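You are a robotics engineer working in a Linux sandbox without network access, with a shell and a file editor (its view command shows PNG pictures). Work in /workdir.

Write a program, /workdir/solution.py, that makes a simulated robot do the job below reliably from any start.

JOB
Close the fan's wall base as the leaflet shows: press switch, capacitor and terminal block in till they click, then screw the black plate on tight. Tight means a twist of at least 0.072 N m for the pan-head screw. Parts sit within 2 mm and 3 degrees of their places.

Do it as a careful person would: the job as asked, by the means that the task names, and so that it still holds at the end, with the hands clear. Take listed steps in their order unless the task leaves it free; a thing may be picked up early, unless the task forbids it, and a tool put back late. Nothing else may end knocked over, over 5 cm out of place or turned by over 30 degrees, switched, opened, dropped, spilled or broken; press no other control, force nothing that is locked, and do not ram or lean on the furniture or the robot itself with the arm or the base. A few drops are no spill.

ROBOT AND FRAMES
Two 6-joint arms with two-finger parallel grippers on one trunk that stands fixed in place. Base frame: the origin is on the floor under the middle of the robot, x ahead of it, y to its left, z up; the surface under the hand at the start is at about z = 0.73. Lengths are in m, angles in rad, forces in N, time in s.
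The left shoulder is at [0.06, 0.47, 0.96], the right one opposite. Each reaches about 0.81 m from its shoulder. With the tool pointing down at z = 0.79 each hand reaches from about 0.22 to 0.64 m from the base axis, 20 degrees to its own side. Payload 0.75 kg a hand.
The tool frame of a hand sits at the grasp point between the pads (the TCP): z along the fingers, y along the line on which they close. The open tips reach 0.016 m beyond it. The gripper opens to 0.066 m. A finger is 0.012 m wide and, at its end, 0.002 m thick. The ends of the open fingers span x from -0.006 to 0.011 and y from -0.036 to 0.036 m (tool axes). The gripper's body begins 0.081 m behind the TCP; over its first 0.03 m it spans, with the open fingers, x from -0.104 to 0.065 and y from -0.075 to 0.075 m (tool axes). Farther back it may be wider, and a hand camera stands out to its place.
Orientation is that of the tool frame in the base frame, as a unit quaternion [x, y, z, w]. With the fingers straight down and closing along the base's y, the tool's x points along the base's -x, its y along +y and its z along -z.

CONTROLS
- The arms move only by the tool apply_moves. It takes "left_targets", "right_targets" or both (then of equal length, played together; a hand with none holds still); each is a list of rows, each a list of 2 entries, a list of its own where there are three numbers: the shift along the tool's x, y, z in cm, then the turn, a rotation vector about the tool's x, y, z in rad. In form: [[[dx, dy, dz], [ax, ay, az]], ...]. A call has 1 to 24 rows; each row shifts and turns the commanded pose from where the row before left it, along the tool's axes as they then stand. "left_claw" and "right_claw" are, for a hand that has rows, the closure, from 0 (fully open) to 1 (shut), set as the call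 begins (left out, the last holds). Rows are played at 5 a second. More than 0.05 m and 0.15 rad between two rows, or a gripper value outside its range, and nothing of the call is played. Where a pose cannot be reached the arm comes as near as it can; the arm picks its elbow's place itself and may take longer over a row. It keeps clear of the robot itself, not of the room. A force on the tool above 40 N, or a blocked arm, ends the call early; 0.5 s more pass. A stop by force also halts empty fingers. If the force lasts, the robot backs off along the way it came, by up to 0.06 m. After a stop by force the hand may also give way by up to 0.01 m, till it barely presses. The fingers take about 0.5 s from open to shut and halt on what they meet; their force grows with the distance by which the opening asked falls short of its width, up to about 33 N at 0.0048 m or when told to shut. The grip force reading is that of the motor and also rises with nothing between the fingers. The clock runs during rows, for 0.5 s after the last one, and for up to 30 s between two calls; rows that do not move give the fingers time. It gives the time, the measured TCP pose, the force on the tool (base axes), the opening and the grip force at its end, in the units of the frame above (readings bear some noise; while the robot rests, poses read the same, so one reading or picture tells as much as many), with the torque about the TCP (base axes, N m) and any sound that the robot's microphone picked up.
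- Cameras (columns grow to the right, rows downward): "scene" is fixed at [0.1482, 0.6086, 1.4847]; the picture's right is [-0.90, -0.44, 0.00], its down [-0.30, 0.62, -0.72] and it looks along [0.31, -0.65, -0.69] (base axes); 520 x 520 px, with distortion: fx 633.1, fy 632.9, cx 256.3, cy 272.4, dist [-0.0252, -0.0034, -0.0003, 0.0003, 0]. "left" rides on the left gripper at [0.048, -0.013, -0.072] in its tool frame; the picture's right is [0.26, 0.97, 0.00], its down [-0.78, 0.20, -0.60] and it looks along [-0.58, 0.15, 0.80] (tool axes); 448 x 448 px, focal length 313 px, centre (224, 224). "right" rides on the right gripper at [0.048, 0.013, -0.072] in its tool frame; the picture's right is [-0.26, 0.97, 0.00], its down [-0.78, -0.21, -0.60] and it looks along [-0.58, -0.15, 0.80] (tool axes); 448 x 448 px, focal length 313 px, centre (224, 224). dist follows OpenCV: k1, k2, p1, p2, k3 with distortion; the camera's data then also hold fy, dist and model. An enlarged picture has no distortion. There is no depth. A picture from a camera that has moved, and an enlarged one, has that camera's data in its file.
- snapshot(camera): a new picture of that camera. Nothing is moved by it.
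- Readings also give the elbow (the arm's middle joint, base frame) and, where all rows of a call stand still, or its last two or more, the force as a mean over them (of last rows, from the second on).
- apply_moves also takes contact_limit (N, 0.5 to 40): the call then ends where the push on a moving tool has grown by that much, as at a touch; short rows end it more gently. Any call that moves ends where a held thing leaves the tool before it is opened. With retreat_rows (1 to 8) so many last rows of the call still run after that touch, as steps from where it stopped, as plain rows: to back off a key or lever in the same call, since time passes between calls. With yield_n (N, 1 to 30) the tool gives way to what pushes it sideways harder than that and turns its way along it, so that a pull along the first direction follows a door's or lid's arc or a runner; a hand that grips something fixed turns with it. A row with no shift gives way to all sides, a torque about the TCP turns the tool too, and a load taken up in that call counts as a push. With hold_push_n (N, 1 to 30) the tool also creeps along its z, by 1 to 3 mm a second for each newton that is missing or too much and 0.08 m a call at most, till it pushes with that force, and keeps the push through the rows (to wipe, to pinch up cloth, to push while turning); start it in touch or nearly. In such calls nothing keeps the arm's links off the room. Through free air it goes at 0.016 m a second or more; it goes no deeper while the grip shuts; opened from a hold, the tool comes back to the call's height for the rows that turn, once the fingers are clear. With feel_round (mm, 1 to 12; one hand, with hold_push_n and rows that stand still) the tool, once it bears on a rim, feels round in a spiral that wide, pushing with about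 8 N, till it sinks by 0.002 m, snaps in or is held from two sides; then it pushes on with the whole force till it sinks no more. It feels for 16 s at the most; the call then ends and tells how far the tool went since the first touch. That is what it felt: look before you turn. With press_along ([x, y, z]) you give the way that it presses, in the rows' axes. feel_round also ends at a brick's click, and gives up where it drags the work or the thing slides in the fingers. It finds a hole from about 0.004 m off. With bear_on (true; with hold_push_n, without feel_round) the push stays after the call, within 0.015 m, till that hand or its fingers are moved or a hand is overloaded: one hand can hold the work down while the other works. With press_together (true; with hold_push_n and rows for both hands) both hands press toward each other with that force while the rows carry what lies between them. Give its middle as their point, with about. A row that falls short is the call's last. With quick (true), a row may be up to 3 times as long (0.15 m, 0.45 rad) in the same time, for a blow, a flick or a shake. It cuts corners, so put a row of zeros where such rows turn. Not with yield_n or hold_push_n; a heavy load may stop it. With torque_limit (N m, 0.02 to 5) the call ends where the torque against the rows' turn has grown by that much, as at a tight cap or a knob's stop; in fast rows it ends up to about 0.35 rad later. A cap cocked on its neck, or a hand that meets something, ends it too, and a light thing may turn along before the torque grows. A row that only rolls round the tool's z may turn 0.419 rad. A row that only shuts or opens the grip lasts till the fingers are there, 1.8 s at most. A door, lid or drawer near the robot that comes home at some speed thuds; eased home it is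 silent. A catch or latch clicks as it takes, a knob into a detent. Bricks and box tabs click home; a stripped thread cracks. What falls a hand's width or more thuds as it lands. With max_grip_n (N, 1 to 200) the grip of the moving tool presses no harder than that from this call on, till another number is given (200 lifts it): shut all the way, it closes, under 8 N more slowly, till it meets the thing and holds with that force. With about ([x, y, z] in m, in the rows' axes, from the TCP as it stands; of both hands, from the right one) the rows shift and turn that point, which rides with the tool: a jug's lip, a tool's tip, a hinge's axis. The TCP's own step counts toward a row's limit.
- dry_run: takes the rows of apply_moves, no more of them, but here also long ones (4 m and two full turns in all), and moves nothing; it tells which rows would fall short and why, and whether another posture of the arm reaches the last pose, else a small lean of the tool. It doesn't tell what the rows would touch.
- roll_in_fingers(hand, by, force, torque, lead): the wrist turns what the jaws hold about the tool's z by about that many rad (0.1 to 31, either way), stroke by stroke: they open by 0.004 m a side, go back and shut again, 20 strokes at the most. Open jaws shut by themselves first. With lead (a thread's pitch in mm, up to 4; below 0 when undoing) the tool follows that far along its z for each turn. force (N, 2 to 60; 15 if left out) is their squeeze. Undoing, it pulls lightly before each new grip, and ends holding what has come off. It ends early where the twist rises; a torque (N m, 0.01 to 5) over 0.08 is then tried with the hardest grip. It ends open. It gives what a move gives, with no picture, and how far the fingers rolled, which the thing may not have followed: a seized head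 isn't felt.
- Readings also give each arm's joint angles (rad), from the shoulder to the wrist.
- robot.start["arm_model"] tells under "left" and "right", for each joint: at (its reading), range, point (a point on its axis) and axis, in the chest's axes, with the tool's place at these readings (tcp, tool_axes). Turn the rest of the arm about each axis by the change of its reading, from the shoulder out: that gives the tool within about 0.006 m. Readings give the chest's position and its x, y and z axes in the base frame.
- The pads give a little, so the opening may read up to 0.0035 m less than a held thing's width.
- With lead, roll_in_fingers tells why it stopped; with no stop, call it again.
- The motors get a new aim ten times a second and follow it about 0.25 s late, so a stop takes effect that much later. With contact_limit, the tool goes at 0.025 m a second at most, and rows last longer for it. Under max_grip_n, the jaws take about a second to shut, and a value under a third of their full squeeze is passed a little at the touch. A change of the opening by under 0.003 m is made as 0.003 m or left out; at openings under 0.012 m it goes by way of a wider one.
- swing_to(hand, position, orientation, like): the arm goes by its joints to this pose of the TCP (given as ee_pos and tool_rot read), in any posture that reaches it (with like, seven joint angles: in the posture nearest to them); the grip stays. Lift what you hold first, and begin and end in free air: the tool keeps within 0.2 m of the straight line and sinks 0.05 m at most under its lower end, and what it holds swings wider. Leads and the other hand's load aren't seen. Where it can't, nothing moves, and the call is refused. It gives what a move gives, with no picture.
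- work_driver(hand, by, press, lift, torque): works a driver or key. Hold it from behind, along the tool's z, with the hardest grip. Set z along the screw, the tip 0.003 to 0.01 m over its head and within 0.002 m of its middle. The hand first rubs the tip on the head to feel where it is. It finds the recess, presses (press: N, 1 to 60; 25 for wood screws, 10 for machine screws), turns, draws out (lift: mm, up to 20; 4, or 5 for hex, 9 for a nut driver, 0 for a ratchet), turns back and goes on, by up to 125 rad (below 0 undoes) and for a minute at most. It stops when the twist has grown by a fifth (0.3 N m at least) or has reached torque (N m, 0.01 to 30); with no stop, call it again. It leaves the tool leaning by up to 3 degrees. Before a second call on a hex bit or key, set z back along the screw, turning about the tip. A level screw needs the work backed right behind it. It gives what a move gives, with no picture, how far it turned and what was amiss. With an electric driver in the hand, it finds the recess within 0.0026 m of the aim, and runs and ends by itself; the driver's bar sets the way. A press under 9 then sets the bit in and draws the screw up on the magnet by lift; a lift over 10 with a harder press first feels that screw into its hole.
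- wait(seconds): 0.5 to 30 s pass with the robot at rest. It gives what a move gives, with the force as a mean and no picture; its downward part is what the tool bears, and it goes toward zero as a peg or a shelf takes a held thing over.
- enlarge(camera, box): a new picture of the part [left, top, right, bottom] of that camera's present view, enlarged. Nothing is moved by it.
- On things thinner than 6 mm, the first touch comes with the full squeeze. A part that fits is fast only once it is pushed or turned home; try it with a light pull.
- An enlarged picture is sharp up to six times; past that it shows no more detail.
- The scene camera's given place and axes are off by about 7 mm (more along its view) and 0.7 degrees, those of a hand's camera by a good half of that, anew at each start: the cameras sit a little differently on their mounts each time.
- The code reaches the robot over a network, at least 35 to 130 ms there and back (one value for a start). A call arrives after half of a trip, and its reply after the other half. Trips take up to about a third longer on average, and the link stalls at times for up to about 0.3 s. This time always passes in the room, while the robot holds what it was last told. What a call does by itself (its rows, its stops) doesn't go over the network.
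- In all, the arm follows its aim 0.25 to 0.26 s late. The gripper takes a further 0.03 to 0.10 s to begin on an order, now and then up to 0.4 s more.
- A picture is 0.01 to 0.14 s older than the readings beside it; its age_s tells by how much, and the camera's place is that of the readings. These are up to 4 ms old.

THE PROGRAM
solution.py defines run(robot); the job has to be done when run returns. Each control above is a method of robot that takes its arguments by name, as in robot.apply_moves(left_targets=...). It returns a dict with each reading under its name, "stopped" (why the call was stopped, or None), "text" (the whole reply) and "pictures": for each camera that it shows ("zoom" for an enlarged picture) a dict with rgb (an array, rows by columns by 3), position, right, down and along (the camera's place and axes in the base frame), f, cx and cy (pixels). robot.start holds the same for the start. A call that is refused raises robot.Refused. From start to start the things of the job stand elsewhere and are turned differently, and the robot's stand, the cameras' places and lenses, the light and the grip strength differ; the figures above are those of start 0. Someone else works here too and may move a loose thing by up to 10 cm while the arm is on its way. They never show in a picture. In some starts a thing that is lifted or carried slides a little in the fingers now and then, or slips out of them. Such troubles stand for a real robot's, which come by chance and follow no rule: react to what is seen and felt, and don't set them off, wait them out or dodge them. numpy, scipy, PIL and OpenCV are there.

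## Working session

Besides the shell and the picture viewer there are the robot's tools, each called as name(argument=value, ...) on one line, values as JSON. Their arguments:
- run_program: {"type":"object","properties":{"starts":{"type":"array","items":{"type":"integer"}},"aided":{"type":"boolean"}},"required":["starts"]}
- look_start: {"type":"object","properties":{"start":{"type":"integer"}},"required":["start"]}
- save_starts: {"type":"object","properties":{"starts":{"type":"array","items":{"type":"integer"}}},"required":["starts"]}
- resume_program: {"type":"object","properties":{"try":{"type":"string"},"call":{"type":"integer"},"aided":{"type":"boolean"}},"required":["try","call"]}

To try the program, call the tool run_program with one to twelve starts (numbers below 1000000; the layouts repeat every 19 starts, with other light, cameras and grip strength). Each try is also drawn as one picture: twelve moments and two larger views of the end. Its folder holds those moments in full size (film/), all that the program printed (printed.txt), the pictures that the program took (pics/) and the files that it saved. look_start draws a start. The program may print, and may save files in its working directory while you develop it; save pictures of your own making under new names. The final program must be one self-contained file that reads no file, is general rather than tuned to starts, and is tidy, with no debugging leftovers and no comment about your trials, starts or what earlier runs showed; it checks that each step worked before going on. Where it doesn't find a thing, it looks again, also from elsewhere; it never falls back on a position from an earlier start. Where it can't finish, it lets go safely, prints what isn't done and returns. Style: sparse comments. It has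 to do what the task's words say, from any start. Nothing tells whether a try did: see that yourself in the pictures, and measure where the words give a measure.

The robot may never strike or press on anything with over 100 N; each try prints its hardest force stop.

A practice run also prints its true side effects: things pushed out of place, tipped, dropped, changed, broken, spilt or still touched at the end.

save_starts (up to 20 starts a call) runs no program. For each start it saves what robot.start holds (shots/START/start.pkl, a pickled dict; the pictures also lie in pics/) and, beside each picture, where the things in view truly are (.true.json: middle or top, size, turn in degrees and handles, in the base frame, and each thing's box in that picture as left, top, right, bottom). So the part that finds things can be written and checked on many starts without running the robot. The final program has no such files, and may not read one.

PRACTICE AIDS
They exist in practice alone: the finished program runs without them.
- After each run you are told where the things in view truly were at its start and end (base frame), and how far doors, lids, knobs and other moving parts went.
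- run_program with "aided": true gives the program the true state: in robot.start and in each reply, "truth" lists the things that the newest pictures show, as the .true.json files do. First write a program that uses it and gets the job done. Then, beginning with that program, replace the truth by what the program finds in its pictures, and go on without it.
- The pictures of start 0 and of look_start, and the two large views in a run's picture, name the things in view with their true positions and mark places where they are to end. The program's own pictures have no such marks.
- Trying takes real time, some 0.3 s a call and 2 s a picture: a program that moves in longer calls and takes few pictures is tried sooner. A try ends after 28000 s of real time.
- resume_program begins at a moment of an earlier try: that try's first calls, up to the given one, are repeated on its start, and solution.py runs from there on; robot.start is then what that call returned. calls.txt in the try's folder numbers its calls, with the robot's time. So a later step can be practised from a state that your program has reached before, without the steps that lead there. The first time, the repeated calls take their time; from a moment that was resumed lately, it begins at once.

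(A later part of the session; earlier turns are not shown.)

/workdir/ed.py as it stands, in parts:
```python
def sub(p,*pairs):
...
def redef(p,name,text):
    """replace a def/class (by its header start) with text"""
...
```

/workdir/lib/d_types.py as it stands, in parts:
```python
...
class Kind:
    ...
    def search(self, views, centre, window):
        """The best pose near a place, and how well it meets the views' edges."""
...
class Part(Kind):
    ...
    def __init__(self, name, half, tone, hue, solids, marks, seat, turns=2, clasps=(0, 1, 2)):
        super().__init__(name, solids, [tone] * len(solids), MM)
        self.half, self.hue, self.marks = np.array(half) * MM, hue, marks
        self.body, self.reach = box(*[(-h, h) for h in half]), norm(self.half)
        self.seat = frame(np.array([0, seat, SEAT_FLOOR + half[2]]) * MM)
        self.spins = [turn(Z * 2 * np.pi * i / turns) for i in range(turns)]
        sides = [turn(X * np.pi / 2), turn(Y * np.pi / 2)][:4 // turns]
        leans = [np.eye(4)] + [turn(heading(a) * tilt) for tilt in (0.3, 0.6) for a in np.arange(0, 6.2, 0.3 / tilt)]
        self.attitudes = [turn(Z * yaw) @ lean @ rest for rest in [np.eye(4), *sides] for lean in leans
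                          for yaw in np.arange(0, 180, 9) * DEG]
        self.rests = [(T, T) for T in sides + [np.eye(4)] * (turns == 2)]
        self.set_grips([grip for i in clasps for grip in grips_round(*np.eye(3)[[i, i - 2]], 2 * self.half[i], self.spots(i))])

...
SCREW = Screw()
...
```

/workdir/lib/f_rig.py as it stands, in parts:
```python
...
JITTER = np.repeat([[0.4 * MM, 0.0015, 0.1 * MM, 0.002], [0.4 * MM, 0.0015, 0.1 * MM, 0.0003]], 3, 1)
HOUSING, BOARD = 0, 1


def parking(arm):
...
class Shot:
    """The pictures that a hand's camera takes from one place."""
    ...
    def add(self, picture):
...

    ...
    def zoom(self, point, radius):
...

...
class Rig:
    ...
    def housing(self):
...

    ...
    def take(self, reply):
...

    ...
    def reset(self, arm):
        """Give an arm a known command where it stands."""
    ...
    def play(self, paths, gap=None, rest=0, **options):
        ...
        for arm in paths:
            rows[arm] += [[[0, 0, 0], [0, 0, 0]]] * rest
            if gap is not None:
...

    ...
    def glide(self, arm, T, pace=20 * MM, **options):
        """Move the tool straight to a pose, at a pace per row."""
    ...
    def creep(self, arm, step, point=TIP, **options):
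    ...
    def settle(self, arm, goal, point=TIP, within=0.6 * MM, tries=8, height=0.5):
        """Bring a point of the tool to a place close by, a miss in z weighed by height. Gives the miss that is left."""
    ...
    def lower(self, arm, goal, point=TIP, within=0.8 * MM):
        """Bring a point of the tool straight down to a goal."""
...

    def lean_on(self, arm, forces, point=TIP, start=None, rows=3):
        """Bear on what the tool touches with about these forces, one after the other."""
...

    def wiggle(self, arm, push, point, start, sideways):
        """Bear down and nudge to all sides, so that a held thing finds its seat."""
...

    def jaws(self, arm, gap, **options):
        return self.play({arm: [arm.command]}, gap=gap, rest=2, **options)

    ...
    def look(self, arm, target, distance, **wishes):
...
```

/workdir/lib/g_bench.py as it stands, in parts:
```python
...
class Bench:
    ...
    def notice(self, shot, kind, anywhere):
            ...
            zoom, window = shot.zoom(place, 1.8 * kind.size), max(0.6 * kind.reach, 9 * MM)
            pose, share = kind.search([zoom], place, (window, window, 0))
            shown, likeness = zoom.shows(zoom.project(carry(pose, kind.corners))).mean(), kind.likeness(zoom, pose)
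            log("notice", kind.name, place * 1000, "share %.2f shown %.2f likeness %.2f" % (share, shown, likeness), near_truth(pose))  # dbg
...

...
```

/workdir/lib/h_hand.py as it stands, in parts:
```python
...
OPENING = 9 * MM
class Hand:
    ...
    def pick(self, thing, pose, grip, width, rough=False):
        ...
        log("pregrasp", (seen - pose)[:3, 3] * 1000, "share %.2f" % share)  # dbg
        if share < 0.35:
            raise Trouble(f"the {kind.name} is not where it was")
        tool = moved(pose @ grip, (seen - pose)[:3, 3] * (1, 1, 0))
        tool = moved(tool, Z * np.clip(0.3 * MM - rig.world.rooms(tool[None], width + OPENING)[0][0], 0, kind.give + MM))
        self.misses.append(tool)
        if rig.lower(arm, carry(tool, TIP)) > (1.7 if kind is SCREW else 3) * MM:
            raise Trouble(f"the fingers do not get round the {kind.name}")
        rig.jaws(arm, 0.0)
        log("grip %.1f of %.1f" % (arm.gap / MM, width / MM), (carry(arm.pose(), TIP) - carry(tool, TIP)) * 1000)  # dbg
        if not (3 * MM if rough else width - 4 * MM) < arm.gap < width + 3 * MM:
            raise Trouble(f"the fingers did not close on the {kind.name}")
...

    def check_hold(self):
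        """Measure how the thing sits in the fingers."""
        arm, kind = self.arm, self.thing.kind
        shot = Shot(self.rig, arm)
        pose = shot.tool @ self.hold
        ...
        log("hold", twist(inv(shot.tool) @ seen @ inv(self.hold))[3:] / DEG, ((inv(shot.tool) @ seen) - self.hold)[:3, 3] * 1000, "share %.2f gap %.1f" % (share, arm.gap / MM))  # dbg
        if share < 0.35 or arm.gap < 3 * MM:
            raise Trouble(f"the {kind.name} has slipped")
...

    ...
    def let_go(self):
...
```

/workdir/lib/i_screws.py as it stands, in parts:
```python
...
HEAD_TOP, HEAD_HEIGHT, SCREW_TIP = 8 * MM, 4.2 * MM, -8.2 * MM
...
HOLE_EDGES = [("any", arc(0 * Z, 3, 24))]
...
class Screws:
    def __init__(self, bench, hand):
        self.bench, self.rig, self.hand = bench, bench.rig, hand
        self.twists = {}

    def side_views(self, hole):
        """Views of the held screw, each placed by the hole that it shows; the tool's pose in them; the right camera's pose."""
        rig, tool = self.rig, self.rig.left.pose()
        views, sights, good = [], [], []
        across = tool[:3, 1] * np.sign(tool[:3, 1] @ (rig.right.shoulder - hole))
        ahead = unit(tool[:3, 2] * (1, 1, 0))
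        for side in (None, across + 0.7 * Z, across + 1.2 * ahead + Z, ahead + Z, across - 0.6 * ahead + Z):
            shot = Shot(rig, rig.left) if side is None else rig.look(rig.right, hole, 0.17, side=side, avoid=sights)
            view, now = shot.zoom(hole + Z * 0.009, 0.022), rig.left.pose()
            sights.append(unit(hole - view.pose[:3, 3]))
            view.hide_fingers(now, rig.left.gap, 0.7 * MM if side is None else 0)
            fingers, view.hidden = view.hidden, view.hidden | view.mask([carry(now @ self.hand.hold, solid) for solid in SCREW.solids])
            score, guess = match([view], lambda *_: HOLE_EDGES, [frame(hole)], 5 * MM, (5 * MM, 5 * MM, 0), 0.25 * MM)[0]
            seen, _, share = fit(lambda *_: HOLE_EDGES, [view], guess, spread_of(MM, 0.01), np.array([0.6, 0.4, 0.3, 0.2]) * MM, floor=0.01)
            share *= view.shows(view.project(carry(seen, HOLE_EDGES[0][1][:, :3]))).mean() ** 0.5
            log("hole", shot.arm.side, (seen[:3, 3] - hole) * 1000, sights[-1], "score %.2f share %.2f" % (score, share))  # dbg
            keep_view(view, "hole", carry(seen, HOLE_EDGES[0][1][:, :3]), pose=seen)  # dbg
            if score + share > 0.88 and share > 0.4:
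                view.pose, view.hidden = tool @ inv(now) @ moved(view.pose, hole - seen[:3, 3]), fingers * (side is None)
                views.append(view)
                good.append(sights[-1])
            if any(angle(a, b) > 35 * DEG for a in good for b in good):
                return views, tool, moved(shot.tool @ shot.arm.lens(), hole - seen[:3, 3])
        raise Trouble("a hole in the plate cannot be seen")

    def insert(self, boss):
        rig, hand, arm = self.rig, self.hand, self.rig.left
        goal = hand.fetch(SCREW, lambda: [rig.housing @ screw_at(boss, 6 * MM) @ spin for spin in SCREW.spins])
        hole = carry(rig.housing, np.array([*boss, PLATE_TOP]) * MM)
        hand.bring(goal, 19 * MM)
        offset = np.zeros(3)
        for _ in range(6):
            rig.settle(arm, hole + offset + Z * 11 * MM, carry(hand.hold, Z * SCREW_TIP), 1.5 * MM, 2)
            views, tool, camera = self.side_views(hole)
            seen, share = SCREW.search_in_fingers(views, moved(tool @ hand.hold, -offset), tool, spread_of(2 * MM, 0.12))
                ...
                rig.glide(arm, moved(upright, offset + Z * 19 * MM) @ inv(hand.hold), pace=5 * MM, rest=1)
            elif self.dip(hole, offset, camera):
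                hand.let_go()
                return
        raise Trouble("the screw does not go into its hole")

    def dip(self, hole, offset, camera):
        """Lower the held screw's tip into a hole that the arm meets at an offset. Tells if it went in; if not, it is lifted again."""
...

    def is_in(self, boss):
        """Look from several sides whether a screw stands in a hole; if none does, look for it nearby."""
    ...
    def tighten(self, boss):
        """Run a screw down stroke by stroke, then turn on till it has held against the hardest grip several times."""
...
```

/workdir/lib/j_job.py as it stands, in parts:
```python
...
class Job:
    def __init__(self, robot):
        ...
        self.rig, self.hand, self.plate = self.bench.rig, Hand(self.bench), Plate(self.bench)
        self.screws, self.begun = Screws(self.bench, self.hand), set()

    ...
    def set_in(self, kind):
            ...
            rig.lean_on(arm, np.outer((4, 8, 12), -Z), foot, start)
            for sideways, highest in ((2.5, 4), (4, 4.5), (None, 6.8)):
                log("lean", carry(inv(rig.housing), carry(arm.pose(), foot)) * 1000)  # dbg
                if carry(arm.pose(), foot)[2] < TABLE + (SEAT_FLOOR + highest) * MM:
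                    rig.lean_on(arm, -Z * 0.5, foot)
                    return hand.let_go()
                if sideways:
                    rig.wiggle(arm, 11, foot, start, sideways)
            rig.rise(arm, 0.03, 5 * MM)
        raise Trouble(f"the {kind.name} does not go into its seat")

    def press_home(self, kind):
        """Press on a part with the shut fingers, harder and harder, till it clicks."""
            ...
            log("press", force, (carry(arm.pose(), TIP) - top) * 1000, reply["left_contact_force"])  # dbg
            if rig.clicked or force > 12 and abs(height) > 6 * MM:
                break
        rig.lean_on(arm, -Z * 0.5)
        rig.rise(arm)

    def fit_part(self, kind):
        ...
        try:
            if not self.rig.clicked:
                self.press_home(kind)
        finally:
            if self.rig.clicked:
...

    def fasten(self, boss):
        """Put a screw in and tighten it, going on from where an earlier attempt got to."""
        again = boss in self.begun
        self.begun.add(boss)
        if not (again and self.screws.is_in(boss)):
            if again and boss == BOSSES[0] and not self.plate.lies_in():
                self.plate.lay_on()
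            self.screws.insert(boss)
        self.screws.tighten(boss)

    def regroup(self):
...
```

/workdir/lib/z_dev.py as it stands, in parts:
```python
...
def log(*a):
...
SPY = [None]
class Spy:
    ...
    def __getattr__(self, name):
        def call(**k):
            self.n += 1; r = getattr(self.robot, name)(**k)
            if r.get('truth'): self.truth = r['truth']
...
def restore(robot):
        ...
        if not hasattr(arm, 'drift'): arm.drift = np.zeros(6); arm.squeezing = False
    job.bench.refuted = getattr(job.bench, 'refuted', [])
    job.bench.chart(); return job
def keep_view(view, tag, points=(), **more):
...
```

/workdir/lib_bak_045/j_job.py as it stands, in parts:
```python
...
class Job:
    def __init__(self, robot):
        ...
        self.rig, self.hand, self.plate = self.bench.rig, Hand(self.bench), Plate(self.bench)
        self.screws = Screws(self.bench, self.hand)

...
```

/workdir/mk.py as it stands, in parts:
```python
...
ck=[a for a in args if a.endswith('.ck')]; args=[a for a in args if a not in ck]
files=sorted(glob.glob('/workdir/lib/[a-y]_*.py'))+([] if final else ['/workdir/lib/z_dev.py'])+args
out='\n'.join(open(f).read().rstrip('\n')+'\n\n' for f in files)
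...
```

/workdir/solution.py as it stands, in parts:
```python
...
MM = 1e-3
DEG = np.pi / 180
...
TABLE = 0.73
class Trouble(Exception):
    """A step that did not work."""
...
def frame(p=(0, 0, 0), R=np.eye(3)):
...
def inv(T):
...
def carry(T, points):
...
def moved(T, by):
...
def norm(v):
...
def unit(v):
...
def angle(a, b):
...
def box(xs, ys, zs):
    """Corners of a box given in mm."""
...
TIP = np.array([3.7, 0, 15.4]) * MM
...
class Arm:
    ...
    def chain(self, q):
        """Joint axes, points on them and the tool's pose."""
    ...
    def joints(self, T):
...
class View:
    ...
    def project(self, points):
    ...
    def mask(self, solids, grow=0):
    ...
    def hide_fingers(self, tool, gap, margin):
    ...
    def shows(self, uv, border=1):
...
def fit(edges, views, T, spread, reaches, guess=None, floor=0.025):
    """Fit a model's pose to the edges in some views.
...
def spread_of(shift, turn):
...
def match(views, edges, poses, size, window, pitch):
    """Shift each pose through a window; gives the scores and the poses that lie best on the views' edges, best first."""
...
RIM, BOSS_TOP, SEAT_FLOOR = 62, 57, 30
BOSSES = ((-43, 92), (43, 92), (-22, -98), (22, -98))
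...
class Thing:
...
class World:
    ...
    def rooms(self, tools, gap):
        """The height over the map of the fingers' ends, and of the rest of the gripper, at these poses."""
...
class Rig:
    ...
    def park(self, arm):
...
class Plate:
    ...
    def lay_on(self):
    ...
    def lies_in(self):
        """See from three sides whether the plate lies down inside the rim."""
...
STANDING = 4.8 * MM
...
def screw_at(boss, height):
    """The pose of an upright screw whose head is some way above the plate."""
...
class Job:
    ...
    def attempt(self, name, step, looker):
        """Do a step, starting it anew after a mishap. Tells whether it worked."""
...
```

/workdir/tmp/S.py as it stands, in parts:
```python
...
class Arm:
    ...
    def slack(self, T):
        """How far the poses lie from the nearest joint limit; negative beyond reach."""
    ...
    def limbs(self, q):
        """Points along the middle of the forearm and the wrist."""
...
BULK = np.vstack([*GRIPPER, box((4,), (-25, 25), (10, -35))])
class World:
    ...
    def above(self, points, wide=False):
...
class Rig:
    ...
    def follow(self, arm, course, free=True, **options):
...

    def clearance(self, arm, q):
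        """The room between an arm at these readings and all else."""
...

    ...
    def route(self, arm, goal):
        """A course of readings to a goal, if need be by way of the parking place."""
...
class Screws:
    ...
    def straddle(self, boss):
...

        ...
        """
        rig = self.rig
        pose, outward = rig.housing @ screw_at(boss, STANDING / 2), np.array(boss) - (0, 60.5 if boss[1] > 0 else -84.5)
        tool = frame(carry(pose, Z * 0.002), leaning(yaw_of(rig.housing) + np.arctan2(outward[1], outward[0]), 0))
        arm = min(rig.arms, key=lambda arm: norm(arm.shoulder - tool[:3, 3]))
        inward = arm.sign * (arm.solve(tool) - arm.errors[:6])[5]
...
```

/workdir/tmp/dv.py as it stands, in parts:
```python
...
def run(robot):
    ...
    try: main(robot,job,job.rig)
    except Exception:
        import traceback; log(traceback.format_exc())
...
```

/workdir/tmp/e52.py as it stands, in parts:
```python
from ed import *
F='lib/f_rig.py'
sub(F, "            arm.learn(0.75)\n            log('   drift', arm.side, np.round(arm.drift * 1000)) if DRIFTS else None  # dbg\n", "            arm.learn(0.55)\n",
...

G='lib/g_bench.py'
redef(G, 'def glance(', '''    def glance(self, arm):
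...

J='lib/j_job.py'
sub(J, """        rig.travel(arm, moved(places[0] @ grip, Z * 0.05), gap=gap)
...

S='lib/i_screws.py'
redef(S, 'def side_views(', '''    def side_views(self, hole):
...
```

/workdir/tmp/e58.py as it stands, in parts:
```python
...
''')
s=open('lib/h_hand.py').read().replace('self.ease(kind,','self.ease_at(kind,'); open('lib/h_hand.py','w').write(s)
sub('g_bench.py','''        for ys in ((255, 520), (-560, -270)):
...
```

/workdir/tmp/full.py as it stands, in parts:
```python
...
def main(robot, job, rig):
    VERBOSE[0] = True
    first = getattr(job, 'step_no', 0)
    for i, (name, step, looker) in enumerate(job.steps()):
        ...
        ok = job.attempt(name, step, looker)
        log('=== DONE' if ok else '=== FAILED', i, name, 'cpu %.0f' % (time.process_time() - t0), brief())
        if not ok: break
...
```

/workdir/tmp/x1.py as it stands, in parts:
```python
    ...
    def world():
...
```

```bash
cd /workdir; cp -r lib lib_bak_056; cat > tmp/e62.py <<'E'
from ed import *
sub('lib/f_rig.py', '''HOUSING, BOARD = 0, 1
''', '''HOUSING, BOARD = 0, 1
STILL = [[0, 0, 0], [0, 0, 0]]
''', "rows[arm] += [[[0, 0, 0], [0, 0, 0]]] * rest", "rows[arm] += [STILL] * rest",
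'''    def lean_on(self,''', '''    def alight(self, arm, goal, point=TIP):
        """Set a point of the tool down at a goal, or on what stops it just above, without dragging it. Gives the miss."""
        for _ in range(4):
            self.lower(arm, goal + Z * 3.5 * MM, point, 0.6 * MM)
            self.creep(arm, goal - carry(arm.pose(), point), point, free=False)
            short = (carry(arm.pose(), point) - goal)[2]
            if short > 0.5 * MM:
                self.creep(arm, -Z * min(short, 2 * MM), point, free=False)
            miss = carry(arm.pose(), point) - goal
            log("alight %.1f" % (short / MM), miss * 1000)  # dbg
            if norm(miss[:2]) < 1.3 * MM:
                break
        return miss

    def lean_on(self,''',
'''    def jaws(self,''', '''    def feel_round(self, arm, push, width):
        """Bear down and feel round in a spiral till the held thing sinks into its place, then ease off."""
        down = -arm.chain(arm.command)[2][2, :3]
        reply = self.robot.apply_moves(**{arm.side + "_targets": [STILL] * 6}, hold_push_n=push, feel_round=width / MM, press_along=down.tolist())
        self.take(reply)
        log("felt", reply["stopped"], reply[arm.side + "_contact_force"], "gap %.1f" % (arm.gap / MM))  # dbg
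        self.reset(arm)

    def jaws(self,''')

sub('lib/h_hand.py', '''        tool = moved(tool, Z * np.clip(0.3 * MM - rig.world.rooms(tool[None], width + OPENING)[0][0], 0, kind.give + MM))
        self.misses.append(tool)
        if rig.lower(arm, carry(tool, TIP)) > (1.7 if kind is SCREW else 3) * MM:
''', '''        self.misses.append(tool)
        deeper, margin = (1.5 * MM, -0.3 * MM) if kind is SCREW else (0, 0.3 * MM)
        tool = tool @ frame(Z * deeper)
        tool = moved(tool, Z * np.clip(margin - rig.world.rooms(tool[None], width + OPENING)[0][0], 0, kind.give + deeper + MM))
        if (norm(rig.alight(arm, carry(tool, TIP))) if kind is SCREW else rig.lower(arm, carry(tool, TIP))) > 3 * MM:
''', '''        """Measure how the thing sits in the fingers."""
        arm, kind = self.arm, self.thing.kind
''', '''        """Measure how the thing sits in the fingers. Too little of a screw shows there, so it is only felt."""
        arm, kind = self.arm, self.thing.kind
        if arm.gap < 6 * MM:
            raise Trouble(f"the {kind.name} has slipped")
        if kind is SCREW:
            return
''', "if share < 0.35 or arm.gap < 3 * MM:", "if share < 0.35:")

redef('lib/i_screws.py', '    def side_views(', '''    def side_views(self, hole):
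        """Views of the held screw, each placed by the hole that it shows, and the tool's pose in them."""
        rig, tool = self.rig, self.rig.left.pose()
        views, sights, good = [], [], []
        across = tool[:3, 1] * np.sign(tool[:3, 1] @ (rig.right.shoulder - hole))
        ahead = unit(tool[:3, 2] * (1, 1, 0))
        for side in (across + 0.7 * Z, across + 1.2 * ahead + Z, ahead + Z, across - 0.6 * ahead + Z):
            try:
                shot = rig.look(rig.right, hole, 0.17, side=side, avoid=sights)
            except OutOfReach:
                continue
            view, now = shot.zoom(hole + Z * 0.009, 0.022), rig.left.pose()
            sights.append(unit(hole - view.pose[:3, 3]))
            view.hide_fingers(now, rig.left.gap, 0)
            view.hidden |= view.mask([carry(now @ self.hand.hold, solid) for solid in SCREW.solids])
            score, guess = match([view], lambda *_: HOLE_EDGES, [frame(hole)], 5 * MM, (5 * MM, 5 * MM, 0), 0.25 * MM)[0]
            seen, _, share = fit(lambda *_: HOLE_EDGES, [view], guess, spread_of(MM, 0.01), np.array([0.6, 0.4, 0.3, 0.2]) * MM, floor=0.01)
            share *= view.shows(view.project(carry(seen, HOLE_EDGES[0][1][:, :3]))).mean() ** 0.5
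            log("hole", shot.arm.side, (seen[:3, 3] - hole) * 1000, sights[-1], "score %.2f share %.2f" % (score, share))  # dbg
            keep_view(view, "hole", carry(seen, HOLE_EDGES[0][1][:, :3]), pose=seen)  # dbg
            if score + share > 0.88 and share > 0.4:
                view.pose, view.hidden = tool @ inv(now) @ moved(view.pose, hole - seen[:3, 3]), 0 * view.hidden
                views.append(view)
                good.append(sights[-1])
            if any(angle(a, b) > 30 * DEG for a in good for b in good):
                break
        if not views:
            raise Trouble("a hole in the plate cannot be seen")
        return views, tool
''')
redef('lib/i_screws.py', '    def dip(', '''    def dip(self, hole):
        """Feel the held screw into a hole. Tells if it went in; if not, it is lifted again."""
        rig, arm = self.rig, self.rig.left
        tip = carry(self.hand.hold, Z * SCREW_TIP)
        rig.lower(arm, hole + Z * 1.5 * MM, tip, 0.5 * MM)
        log("   dip from", (carry(arm.pose(), tip) - hole) * 1000)  # dbg
        for width in (3 * MM, 2 * MM):
            rig.feel_round(arm, 5, width)
            self.hand.check_hold()
            depth = (hole - carry(arm.pose(), tip))[2]
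            log("   dip", (carry(arm.pose(), tip) - hole) * 1000)  # dbg
            keep_view(Shot(rig, rig.right).zoom(hole + Z * 0.008, 0.022), "in")  # dbg
            if depth > 6 * MM:
                return True
            if depth < 2.5 * MM:
                break
        rig.glide(arm, moved(arm.pose(), Z * (depth + 0.011)), pace=4 * MM, rest=1, free=False)
        return False
''')
sub('lib/i_screws.py', "views, tool, camera = self.side_views(hole)", "views, tool = self.side_views(hole)",
 "1.5 * MM, 2)\n            views", "1.5 * MM, 4)\n            views",
 '''            elif self.dip(hole, offset, camera):
''', '''            elif self.dip(hole + offset):
                self.entered.add(boss)
''', "self.twists = {}", "self.entered, self.twists = set(), {}")
sub('lib/j_job.py', '''        again = boss in self.begun
        self.begun.add(boss)
        if not (again and self.screws.is_in(boss)):
            if again and boss == BOSSES[0] and not self.plate.lies_in():
                self.plate.lay_on()
            self.screws.insert(boss)
        self.screws.tighten(boss)
''', '''        screws = self.screws
        if not (boss in screws.entered and screws.is_in(boss)):
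            if screws.balked and not screws.entered and not self.plate.lies_in():
                self.plate.lay_on()
            screws.insert(boss)
        screws.tighten(boss)
''', "self.screws, self.begun = Screws(self.bench, self.hand), set()", "self.screws = Screws(self.bench, self.hand)",
'''            for sideways, highest in ((2.5, 4), (4, 4.5), (None, 6.8)):
                log("lean", carry(inv(rig.housing), carry(arm.pose(), foot)) * 1000)  # dbg
                if carry(arm.pose(), foot)[2] < TABLE + (SEAT_FLOOR + highest) * MM:
                    rig.lean_on(arm, -Z * 0.5, foot)
                    return hand.let_go()
                if sideways:
                    rig.wiggle(arm, 11, foot, start, sideways)
''', '''            log("lean", carry(inv(rig.housing), carry(arm.pose(), foot)) * 1000)  # dbg
            if not rig.clicked and carry(arm.pose(), foot)[2] > TABLE + (SEAT_FLOOR + 1) * MM:
                rig.lean_on(arm, -Z * 2, foot)
                rig.feel_round(arm, 12, 3 * MM)
                log("lean", carry(inv(rig.housing), carry(arm.pose(), foot)) * 1000)  # dbg
            if rig.clicked or carry(arm.pose(), foot)[2] < TABLE + (SEAT_FLOOR + 5.5) * MM:
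                rig.lean_on(arm, -Z * 0.5, foot)
                return hand.let_go()
''', '''            if rig.clicked or force > 12 and abs(height) > 6 * MM:
                break
        rig.lean_on(arm, -Z * 0.5)
''', '''            if rig.clicked or force > 12 and abs(height) > 6 * MM or force > 26 and height > 3.5 * MM:
                break
        if rig.clicked:
            probe(rig, kind, "clicked")  # dbg
            rig.lean_on(arm, -Z * np.clip(force + 8, 24, 36), start=start)
            probe(rig, kind, "harder")  # dbg
            for end in (-kind.ends, kind.ends):
                rig.lean_on(arm, Z * 0.5)
                rig.settle(arm, carry(arm.pose(), TIP) + Z * 5 * MM, within=MM, tries=2)
                rig.settle(arm, top + rig.housing[:3, 1] * end + Z * 6 * MM, within=MM, tries=3)
                rig.lean_on(arm, np.outer((5, 15, np.clip(force, 20, 30)), -Z), start=arm.joints(moved(arm.pose(), -Z * 5 * MM)), rows=2)
                log("end", (carry(arm.pose(), TIP) - top) * 1000)  # dbg
                probe(rig, kind, "end")  # dbg
        rig.lean_on(arm, -Z * 0.5)
''', '''            if not self.rig.clicked:
                self.press_home(kind)
''', '''            self.press_home(kind)
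''')
sub('lib/i_screws.py', '''        raise Trouble("the screw does not go into its hole")''', '''        raise Trouble("the screw does not go into its hole")''',
 "self.entered, self.twists = set(), {}", "self.entered, self.twists, self.balked = set(), {}, False",
 '''        offset = np.zeros(3)
''', '''        offset, self.balked = np.zeros(3), True
''')
sub('lib/d_types.py', "        self.body, self.reach = box(*[(-h, h) for h in half]), norm(self.half)\n",
 "        self.body, self.reach, self.ends = box(*[(-h, h) for h in half]), norm(self.half), 1.4 * self.half[1] - 15.4 * MM\n")
sub('lib/g_bench.py', '''            pose, share = kind.search([zoom], place, (window, window, 0))
''', '''            shot.views.remove(zoom)
            pose, share = kind.search([zoom], place, (window, window, 0))
''')
open('lib/z_dev.py', 'a').write('''def probe(rig, kind, tag):
    rig.robot.snapshot(camera="left")
    log('probe', tag, [(t['name'], t['centre'], t['yaw'], t['tilt']) for t in SPY[0].truth or [] if kind.name.split()[0] in t['name']])
LIMIT = [1e9]
class Quit(BaseException): pass
def rss():
    import resource; return resource.getrusage(resource.RUSAGE_SELF).ru_maxrss // 1024
''')
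sub('lib/z_dev.py', "self.n += 1; r = getattr", "if self.time > LIMIT[0]: raise Quit()\n            self.n += 1; r = getattr",
    "    job.bench.refuted =", "    job.screws.entered = getattr(job.screws, 'entered', set()); job.screws.balked = getattr(job.screws, 'balked', False)\n    job.bench.refuted =")
sub('tmp/dv.py', "    except Exception:", "    except (Exception, Quit):")
sub('tmp/full.py', "'cpu %.0f' % (time.process_time() - t0)", "'cpu %.0f rss %d' % (time.process_time() - t0, rss())", "    first = getattr", "    LIMIT[0] = 4200\n    first = getattr")
E
PYTHONPATH=. python tmp/e62.py && python mk.py tmp/dv.py tmp/full.py && python chk.py solution.py; cat ed.py; grep -n "def side_views" -A3 lib/i_screws.py; grep -n "def insert" -B3 -A30 lib/i_screws.py
```

```text
def sub(p,*pairs):
    p='/workdir/lib/'+p if '/' not in p else p; s=open(p).read()
    for a,b in zip(pairs[::2],pairs[1::2]):
        assert s.count(a)==1,(p,a,s.count(a)); s=s.replace(a,b)
    open(p,'w').write(s)
def redef(p,name,text):
    """replace a def/class (by its header start) with text"""
    p='/workdir/lib/'+p if '/' not in p else p; L=open(p).read().split('\n'); i=[k for k,l in enumerate(L) if l.lstrip().startswith(name)]; assert len(i)==1,(name,i); i=i[0]
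    ind=len(L[i])-len(L[i].lstrip()); j=i+1
    while j<len(L) and (not L[j].strip() or len(L[j])-len(L[j].lstrip())>ind): j+=1
    while not L[j-1].strip(): j-=1
    if not text.strip():
        while j<len(L) and not L[j].strip(): j+=1
        L[i:j]=[]
    else: L[i:j]=text.strip('\n').split('\n')
    open(p,'w').write('\n'.join(L).rstrip('\n')+'\n')
30:    def side_views(self, hole):
31-        """Views of the held screw, each placed by the hole that it shows; the tool's pose in them; the right camera's pose."""
32-        rig, tool = self.rig, self.rig.left.pose()
33-        views, sights, good = [], [], []
52-                return views, tool, moved(shot.tool @ shot.arm.lens(), hole - seen[:3, 3])
53-        raise Trouble("a hole in the plate cannot be seen")
54-
55:    def insert(self, boss):
56-        rig, hand, arm = self.rig, self.hand, self.rig.left
57-        goal = hand.fetch(SCREW, lambda: [rig.housing @ screw_at(boss, 6 * MM) @ spin for spin in SCREW.spins])
58-        hole = carry(rig.housing, np.array([*boss, PLATE_TOP]) * MM)
59-        hand.bring(goal, 19 * MM)
60-        offset = np.zeros(3)
61-        for _ in range(6):
62-            rig.settle(arm, hole + offset + Z * 11 * MM, carry(hand.hold, Z * SCREW_TIP), 1.5 * MM, 2)
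63-            views, tool, camera = self.side_views(hole)
64-            seen, share = SCREW.search_in_fingers(views, moved(tool @ hand.hold, -offset), tool, spread_of(2 * MM, 0.12))
65-            [keep_view(view, "side", carry(seen, SCREW.corners), pose=seen) for view in views]  # dbg
66-            log("side", (carry(seen, Z * SCREW_TIP) - hole) * 1000, "believed", (carry(tool @ hand.hold, Z * SCREW_TIP) - offset - hole) * 1000, seen[:3, 2], "share %.2f" % share)  # dbg
67-            if share < 0.4:
68-                raise Trouble("the screw cannot be seen in the fingers")
69-            offset = carry(tool @ hand.hold, Z * 5 * MM) - carry(seen, Z * 5 * MM)
70-            hand.hold = inv(tool) @ moved(seen, offset)
71-            if angle(seen[:3, 2], Z) > 8 * DEG:
72-                upright = frame(goal[:3, 3], rot(np.cross(seen[:3, 2], Z)) @ seen[:3, :3])
73-                rig.glide(arm, moved(upright, offset + Z * 19 * MM) @ inv(hand.hold), pace=5 * MM, rest=1)
74-            elif self.dip(hole, offset, camera):
75-                hand.let_go()
76-                return
77-        raise Trouble("the screw does not go into its hole")
78-
79-    def dip(self, hole, offset, camera):
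80-        """Lower the held screw's tip into a hole that the arm meets at an offset. Tells if it went in; if not, it is lifted again."""
81-        rig, arm = self.rig, self.rig.left
82-        tip = carry(self.hand.hold, Z * SCREW_TIP)
83-        rig.lower(arm, hole + offset + Z * 1.5 * MM, tip, 0.4 * MM)
84-        for depth in (1.2, 3.5, 6.5, 6.5):
85-            step = hole + offset - Z * depth * MM - carry(arm.pose(), tip)Traceback (most recent call last):
  File "/workdir/tmp/e62.py", line 49, in <module>
    redef('lib/i_screws.py', '    def side_views(', '''    def side_views(self, hole):
    ~~~~~^^^^^^^^^^^^^^^^^^^^^^^^^^^^^^^^^^^^^^^^^^^^^^^^^^^^^^^^^^^^^^^^^^^^^^^^^^^^^
            """Views of the held screw, each placed by the hole that it shows, and the tool's pose in them."""
            ^^^^^^^^^^^^^^^^^^^^^^^^^^^^^^^^^^^^^^^^^^^^^^^^^^^^^^^^^^^^^^^^^^^^^^^^^^^^^^^^^^^^^^^^^^^^^^^^^^
    ...<26 lines>...
            return views, tool
            ^^^^^^^^^^^^^^^^^^
    ''')
    ^^^^
  File "/workdir/ed.py", line 8, in redef
    p='/workdir/lib/'+p if '/' not in p else p; L=open(p).read().split('\n'); i=[k for k,l in enumerate(L) if l.lstrip().startswith(name)]; assert len(i)==1,(name,i); i=i[0]
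                                                                                                                                                   ^^^^^^^^^
AssertionError: ('    def side_views(', [])
```

```bash
cd /workdir; cp lib_bak_056/*.py lib/; sed -i "s/redef('lib\/i_screws.py', '    def /redef('lib\/i_screws.py', 'def /" tmp/e62.py; PYTHONPATH=. python tmp/e62.py && python mk.py tmp/dv.py tmp/full.py && python chk.py solution.py; echo rc $?; cat > tmp/mem.sh <<'E'
while true; do echo "$(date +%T) $(free -m | awk '/Mem/{print $3}') $(ps -eo rss,pcpu,cmd | grep -i python | grep -v grep | awk '{printf "%d ", $1/1024}')"; sleep 20; done > /workdir/tmp/mem.log
E
(setsid nohup bash tmp/mem.sh >/dev/null 2>&1 &)
```

```text
rc 0
```

```bash
cd /workdir; cat > tmp/x21.py <<'E'
def main(robot, job, rig):
    LIMIT[0] = 1500
    rig.park(rig.right)
    for boss in BOSSES[:1] + BOSSES[2:3]:
        job.attempt('insert', lambda: job.screws.insert(boss), rig.left)
        job.bench.fitted.append(Thing(SCREW, screw_at(boss, STANDING)))
        log('IS IN', job.screws.is_in(boss), robot.time, rss())
E
python mk.py tmp/dv.py tmp/x21.py runs/054_start1/s07.ck && python chk.py solution.py; echo ok
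```

```text
ok
```

resume_program(try="054_start1", call=526, aided=true)

```text
start 1: the program ran to its end; ended at 1259 s after 215 calls; force stops 8, the hardest at 40 N; side effects: wb screw2 is still touched; picture: runs/056_start1/film.png
truly, at the start (base frame, m): black hanger plate middle [0.4, -0.345, 0.748], turned 130.0 degrees; rotary switch block middle [0.531, 0.114, 0.756], turned 178.0 degrees; plug-in capacitor middle [0.477, 0.317, 0.746], turned 98.0 degrees; terminal block middle [0.358, 0.087, 0.744], turned -63.0 degrees; pan-head screw middle [0.564, 0.213, 0.738], turned 8.0 degrees; pan-head screw middle [0.561, 0.185, 0.733], turned 155.0 degrees; pan-head screw middle [0.485, 0.145, 0.742], turned 144.0 degrees; pan-head screw middle [0.494, 0.258, 0.742], turned 90.0 degrees; green screwdriver middle [0.401, 0.247, 0.754], turned -90.0 degrees; open base housing middle [0.463, -0.054, 0.769], turned -90.0 degrees; cradle board middle [0.463, -0.058, 0.749], turned -90.0 degrees; blue shorts middle [0.702, 0.333, 0.763], its own corners (two of the hem, then the upper outer ends) [[0.754, 0.324, 0.731], [0.749, 0.441, 0.731], [0.641, 0.456, 0.733], [0.614, 0.306, 0.733]], the middle of its top edge [0.685, 0.411, 0.731], 18% lying open
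truly, at the end (base frame, m): black hanger plate middle [0.399, 0.043, 0.796], turned -93.0 degrees; pan-head screw middle [0.562, 0.209, 0.733], turned -100.0 degrees; pan-head screw middle [0.361, 0.137, 0.792], turned 106.0 degrees; pan-head screw middle [0.489, -0.023, 0.992], turned 84.0 degrees; pan-head screw middle [0.448, 0.341, 0.742], turned 87.0 degrees; open base housing middle [0.399, 0.032, 0.769], turned -93.0 degrees; cradle board middle [0.399, 0.027, 0.749], turned -93.0 degrees; wall base leaflet middle [0.709, -0.098, 0.863], turned -96.0 degrees; green screwdriver middle [0.354, 0.334, 0.754], turned -93.0 degrees
insert: a move was stopped: stopped in row 4 (left hand): the force on the tool passed its limit at 40 N (the readings are from after the stop) (hand on the other arm); the commanded pose is now the measured one
insert: a move was stopped: stopped in row 4 (right hand): the force on the tool passed its limit at 40 N (the readings are from after the stop) (hand on the other arm); the commanded pose is now the measured one
insert: a move was stopped: stopped in row 4 (right hand): the force on the tool passed its limit at 40 N (the readings are from after the stop) (hand on the other arm); the commanded pose is now the measured one
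insert: a move was stopped: stopped in row 4 (right hand): the force on the tool passed its limit at 40 N (the readings are from after the stop) (hand on the other arm); the commanded pose is now the measured one
insert: a move was stopped: stopped in row 4 (right hand): the force on the tool passed its limit at 40 N (the readings are from after the stop) (hand on the other arm); the commanded pose is now the measured one
insert: a move was stopped: stopped in row 4 (right hand): the force on the tool passed its limit at 40 N (the readings are from after the stop) (hand on the other arm); the commanded pose is now the measured one
insert: a move was stopped: stopped in row 4 (right hand): the force on the tool passed its limit at 40 N (the readings are from after the stop) (hand on the other arm); the commanded pose is now the measured one
insert: a move was stopped: stopped in row 4 (right hand): the force on the tool passed its limit at 40 N (the readings are from after the stop) (hand on the other arm); the commanded pose is now the measured one
```

```bash
cd /workdir; grep -av "^register\|^notice" runs/056_start1/out.txt | cut -c1-220 | head -90
```

```text
locate screw [564.06 180.93 733.49] [ 0.19 -0.96  0.23] share 0.81 likeness 1.22 sure inf <screw 5mm tilt 78>
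grounded 1.179 -0.305
plan screw direct -1.00 chosen 0.11 here 0.22 last 1.00 lean 47 [0.48 0.3  0.74 1.36 0.   0.  ]
pregrasp [-0.5   1.61  0.93] share 0.95
settle 2 off 0.5
alight 1.5 [0.95 0.38 1.48]
grip 7.8 of 9.0 [1.65 0.6  1.6 ]
bring slack 0.48 ends 0.6 rest 12.7
settle 0 off 1.4
locate screw [479.64 298.39 742.36] [ 0.03 -0.98  0.21] share 0.89 likeness 1.34 sure inf <screw 4mm tilt 78>
grounded 0.045 -0.438
plan screw direct 0.96 chosen 0.96 here 1.00 last 1.00 lean 38 None
pregrasp [ 0.19 -1.5   0.47] share 0.94
settle 2 off 0.2
alight 1.0 [ 0.77 -0.67  1.04]
grip 7.8 of 9.0 [ 1.41 -0.84  0.66]
bring slack 0.40 ends 2.6 rest 22.4
settle 2 off 0.1
hole right [-0.74 -0.83  0.06] [ 0.67  0.55 -0.5 ] score 0.47 share 0.88
hole right [-0.2  -0.84  0.12] [ 0.14  0.76 -0.63] score 0.24 share 0.88
side [-1.   -0.01  8.95] believed [-0.11  0.06 11.09] [-0.01 -0.05  1.  ] share 0.61
settle 1 off 0.4
   dip from [-0.04  0.29  0.95]
  [66 apply_moves t=1052] the left tool went since the first touch: [0.0005, 0.0016, -0.0049]
felt None [-4.6, 0.7, 6.5] gap 7.8
   dip [ 0.56  0.55 -8.78]
head [1.52 0.78 4.76] share 0.98
IS IN True 1059.4 214
locate screw [434.81 225.44 742.5 ] [-0.04 -0.98  0.21] share 0.67 likeness 1.47 sure inf <screw 5mm tilt 78>
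grounded 0.025 -0.293
plan screw direct -1.00 chosen -0.20 here -0.52 last 1.00 lean 168 [0.48 0.3  0.74 1.36 0.   0.  ]
pinch 1.00 0.017
pregrasp [-0.66 -0.04 -0.28] share 0.92
settle 1 off 0.5
alight 1.2 [ 1.26 -0.92  0.79]
settle 4 off 0.8
alight 0.6 [ 0.42 -0.4   0.64]
grip 15.6 of 16.6 [1.76 1.42 0.83]
locate screw [479.72 300.25 742.36] [-0.08 -0.97  0.21] share 0.61 likeness 1.44 sure inf <screw 5mm tilt 78>
grounded 0.033 -0.432
plan screw direct 0.96 chosen 0.96 here 1.00 last 1.00 lean 38 None
pregrasp [-1.27 -1.57  0.55] share 0.86
settle 1 off 0.2
alight 1.2 [0.21 0.1  1.19]
grip 7.8 of 9.0 [-0.09 -0.1   0.78]
  [129 apply_moves t=1168] stopped in row 4 (left hand): the force on the tool passed its limit at 40 N (the readings are from after the stop) (hand on the other arm); the commanded pose is now the measured one
TROUBLE insert : a move was stopped: stopped in row 4 (left hand): the force on the tool passed its limit at 40 N (the readings are from after the stop) (hand on the other arm); the commanded pose is now the measured one
  [134 apply_moves t=1174] stopped in row 4 (right hand): the force on the tool passed its limit at 40 N (the readings are from after the stop) (hand on the other arm); the commanded pose is now the measured one
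TROUBLE insert : a move was stopped: stopped in row 4 (right hand): the force on the tool passed its limit at 40 N (the readings are from after the stop) (hand on the other arm); the commanded pose is now the measured on
  [138 apply_moves t=1176] stopped in row 4 (right hand): the force on the tool passed its limit at 40 N (the readings are from after the stop) (hand on the other arm); the commanded pose is now the measured one
TROUBLE insert : a move was stopped: stopped in row 4 (right hand): the force on the tool passed its limit at 40 N (the readings are from after the stop) (hand on the other arm); the commanded pose is now the measured on
  [142 apply_moves t=1179] stopped in row 4 (right hand): the force on the tool passed its limit at 40 N (the readings are from after the stop) (hand on the other arm); the commanded pose is now the measured one
TROUBLE insert : a move was stopped: stopped in row 4 (right hand): the force on the tool passed its limit at 40 N (the readings are from after the stop) (hand on the other arm); the commanded pose is now the measured on
  [146 apply_moves t=1181] stopped in row 4 (right hand): the force on the tool passed its limit at 40 N (the readings are from after the stop) (hand on the other arm); the commanded pose is now the measured one
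TROUBLE insert : a move was stopped: stopped in row 4 (right hand): the force on the tool passed its limit at 40 N (the readings are from after the stop) (hand on the other arm); the commanded pose is now the measured on
  [150 apply_moves t=1184] stopped in row 4 (right hand): the force on the tool passed its limit at 40 N (the readings are from after the stop) (hand on the other arm); the commanded pose is now the measured one
TROUBLE insert : a move was stopped: stopped in row 4 (right hand): the force on the tool passed its limit at 40 N (the readings are from after the stop) (hand on the other arm); the commanded pose is now the measured on
  [154 apply_moves t=1186] stopped in row 4 (right hand): the force on the tool passed its limit at 40 N (the readings are from after the stop) (hand on the other arm); the commanded pose is now the measured one
TROUBLE insert : a move was stopped: stopped in row 4 (right hand): the force on the tool passed its limit at 40 N (the readings are from after the stop) (hand on the other arm); the commanded pose is now the measured on
  [158 apply_moves t=1188] stopped in row 4 (right hand): the force on the tool passed its limit at 40 N (the readings are from after the stop) (hand on the other arm); the commanded pose is now the measured one
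TROUBLE insert : a move was stopped: stopped in row 4 (right hand): the force on the tool passed its limit at 40 N (the readings are from after the stop) (hand on the other arm); the commanded pose is now the measured on
head [-4. -4.  0.] share 0.00
head [-4. -4.  0.] share 0.00
head [-4. -4.  0.] share 0.00
IS IN False 1251.8 226
end 215 1251.8
```

View /workdir/runs/056_start1/film.png

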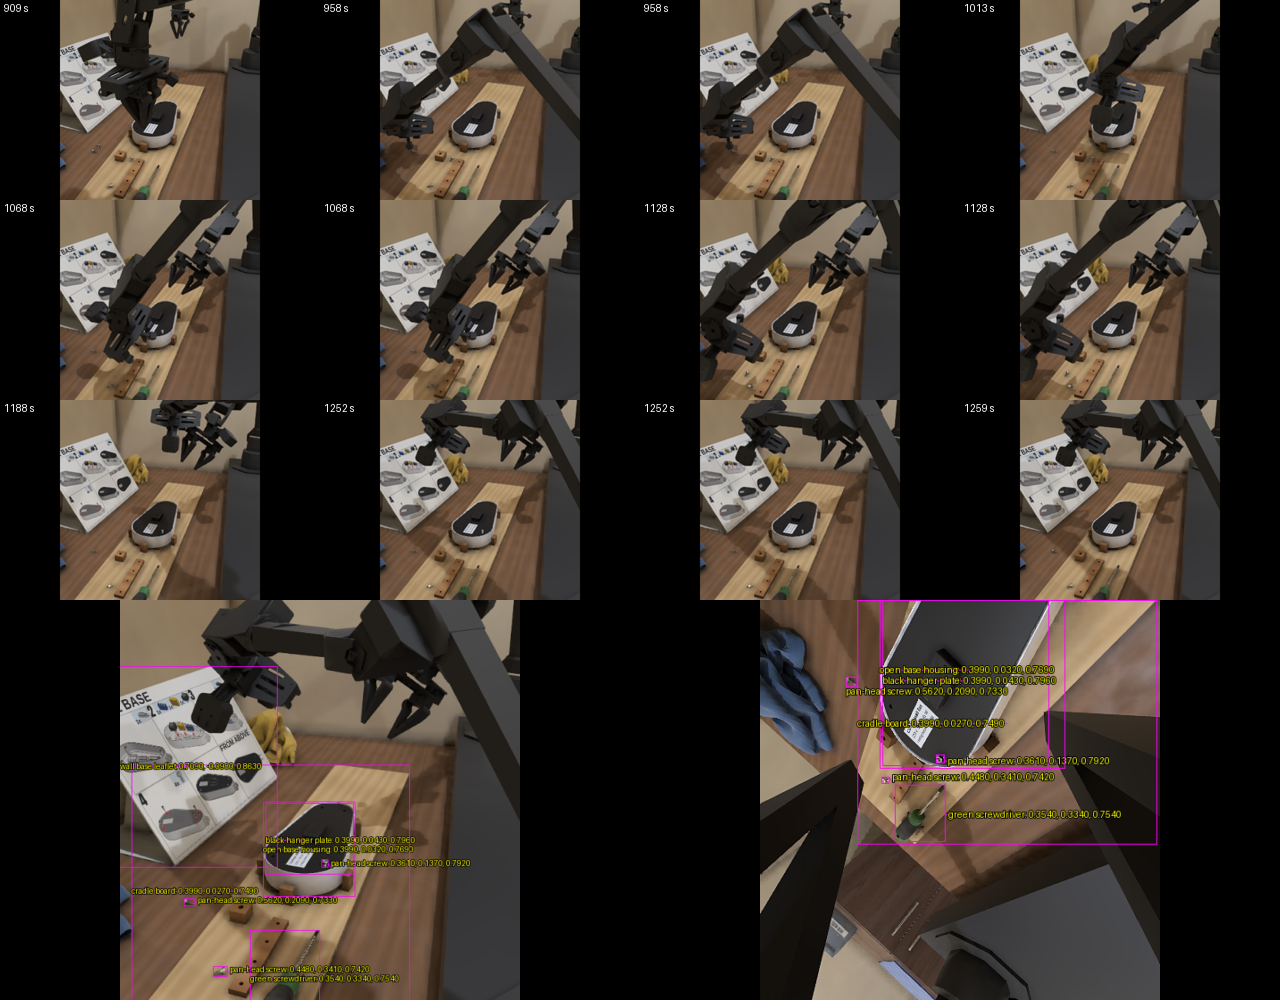

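```bash
cd /workdir; cat > tmp/e63.py <<'E'
from ed import *
redef('lib/f_rig.py', 'def clearance(', '''    def apart(self, arm, q):
        """The room between an arm at these readings and the other arm."""
        other = self.other(arm)
        own, others = (np.vstack([a.limbs(j), carry(a.pose(j), BULK)]) for a, j in ((arm, q), (other, other.q)))
        return norm(own[:, None] - others).min() - 0.07

    def clearance(self, arm, q):
        """The room between an arm at these readings and all else."""
        T = arm.pose(q)
        room = [self.world.room(T[None], arm.gap)[0], self.world.above(arm.limbs(q), True).min() - 0.04, self.apart(arm, q)]
        if arm.held is not None:
            room.append(self.world.above(carry(T, arm.held), True).min())
        return min(room)

    def draw_apart(self):
        """Move the hands away from each other if they are close."""
        for arm in sorted(self.arms * 2, key=lambda arm: -arm.pose()[2, 3]):
            if self.apart(arm, arm.q) < 0:
                self.reset(arm)
                goals = [moved(arm.pose(), 0.04 * unit(np.array(way))) for way in itertools.product((-1, 0, 1), (-1, 0, 1), (0, 1))]
                self.glide(arm, max(goals, key=lambda T: self.clearance(arm, arm.joints(T)) if arm.slack(T) > 0 else -1), pace=8 * MM)
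''')
sub('lib/f_rig.py', '''        self.reset(arm)
        self.follow(arm, self.route(arm, arm.joints(T)), **options)
''', '''        if self.apart(arm, arm.joints(T)) < 0.03:
            self.park(self.other(arm))
        self.reset(arm)
        self.follow(arm, self.route(arm, arm.joints(T)), **options)
''')
sub('lib/j_job.py', '''        rig = self.rig
        for handler in (self.plate, self.hand):
''', '''        rig = self.rig
        rig.draw_apart()
        for handler in (self.plate, self.hand):
''')
sub('lib/i_screws.py', '''                upright = frame(''', '''                rig.park(rig.right)
                upright = frame(''', '''                hand.let_go()
                return
''', '''                rig.park(rig.right)
                hand.let_go()
                return
''')
E
PYTHONPATH=. python tmp/e63.py && OUT=tmp/S.py python mk.py && cd tmp && cat t56.py | tail -5 && sed -i '$d' t56.py && /usr/bin/time -v python t56.py 0 2>&1 | grep -a "Maximum res\|Elapsed\|Error"; cat mem.log | tail -30 | cut -c1-60 | awk 'NR%4==0'
```

```text
    msg+=['MISSED %s %s'%(t['kind'].name,(t['place']*1000).astype(int)) for i,t in enumerate(things) if i not in used]
    print(s,'%.0fs'%(time.time()-t0),msg,flush=True)
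    pickle.dump([t.get('found') for t in things],open('found%d.pkl'%s,'wb'))
sheet('o%s.png'%sys.argv[1],ims,8)
pickle.dump([(h[0],h[2],len(h)>3) for h in HINT],open('hint%s.pkl'%sys.argv[1],'wb'))cat: mem.log: No such file or directory
```

```bash
cd /workdir; ls tmp/mem* ; ps aux | grep -c mem.sh; cd tmp; sed -i 's/^sheet(.*$/print("rss",rss())/' t56.py; head -30 t56.py; timeout 200 python t56.py 0 | tail -5
```

```text
tmp/mem.sh
1
from sv import *
LOGF[0]=open('/dev/null','w'); cv2.setNumThreads(1)
ims=[]
for s in range(int(sys.argv[1]),19,2):
    job,shots,things=load(s); rig,bench=job.rig,job.bench; t0=time.time()
    for si,d in enumerate(shots):
        sh=FakeShot(d,rig.left); rig.places=d['places']
        for kind in (CAPACITOR,TERMINAL,SWITCH,SCREW):
            bench.chart(); bench.notice(sh,kind,False)
    used=set(); msg=[]
    for th in sorted(bench.loose,key=lambda t:-t.plain):
        dd=[norm(t['place']-th.place) if t['kind'] is th.kind else 1 for t in things]; i=int(np.argmin(dd))
        z=dict(DBG)[th]
        if dd[i]>.012 or i in used: ims.append(crop(z,th.place,1.6*th.kind.size,200,carry(th.pose,th.kind.corners)[::2],text='%d %s %.2f'%(s,th.kind.name,th.plain)))
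        if dd[i]>.03: msg.append('FALSE %s %s %.2f'%(th.kind.name,(th.place*1000).astype(int),th.plain))
        elif i in used: msg.append('DUP %s %.0fmm %.2f'%(th.kind.name,dd[i]/MM,th.plain))
        else:
            used.add(i); things[i]['found']=th.pose
            if dd[i]>.012: msg.append('off %s %s %.2f'%(th.kind.name,((th.place-things[i]['place'])*1000).astype(int),th.plain))
    msg+=['MISSED %s %s'%(t['kind'].name,(t['place']*1000).astype(int)) for i,t in enumerate(things) if i not in used]
    print(s,'%.0fs'%(time.time()-t0),msg,flush=True)
    pickle.dump([t.get('found') for t in things],open('found%d.pkl'%s,'wb'))
print("rss",rss())Traceback (most recent call last):
  File "/workdir/tmp/t56.py", line 9, in <module>
    bench.chart(); bench.notice(sh,kind,False)
                   ~~~~~~~~~~~~^^^^^^^^^^^^^^^
  File "/workdir/tmp/S.py", line 1399, in notice
    shot.views.remove(zoom)
    ~~~~~~~~~~~~~~~~~^^^^^^
ValueError: list.remove(x): x not in list
```

```bash
cd /workdir/tmp; grep -n "class FakeShot" -A14 sv.py; setsid nohup bash mem.sh >/dev/null 2>&1 < /dev/null & sleep 3; cat /workdir/tmp/mem.log
```

```text
5:class FakeShot:
6-    def __init__(self,d,arm):
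7-        self.d,self.arm,self.tool,self.gap,self.q=d,arm,d['tool'],d['gap'],d['q']
8-        p=d['views'][0]; self.white=d['white']; v=View(p,p['pose'],self.white); v.hide_fingers(self.tool,self.gap,.7*MM); self.views=[v]; self.big=None
9-    def zoom(self,point,radius):
10-        w=self.views[0]
11-        if self.big is None:
12-            big=(cv2.imdecode(self.d['mosaic'],1)[...,::-1].astype(np.float32)/255)**2.2; ref=(self.d['views'][0]['rgb'].astype(np.float32)/255)**2.2
13-            for i in range(4):
14-                for j in range(4):
15-                    t=big[j*448:j*448+448,i*448:i*448+448]; r=ref[j*112:j*112+112,i*112:i*112+112]; ts=cv2.resize(t,(112,112),interpolation=cv2.INTER_AREA)
16-                    ok=(ts.max(2)<.8)&(r.max(2)<.8)&(r.mean(2)>.003)
17-                    if ok.sum()>50: t*=r[ok].sum()/ts[ok].sum()
18-            self.big=big
19-        v=w.local(point); f=w.f/max(v[2],.02); half=int(np.clip(radius*f,38,224))cat: /workdir/tmp/mem.log: No such file or directory
```

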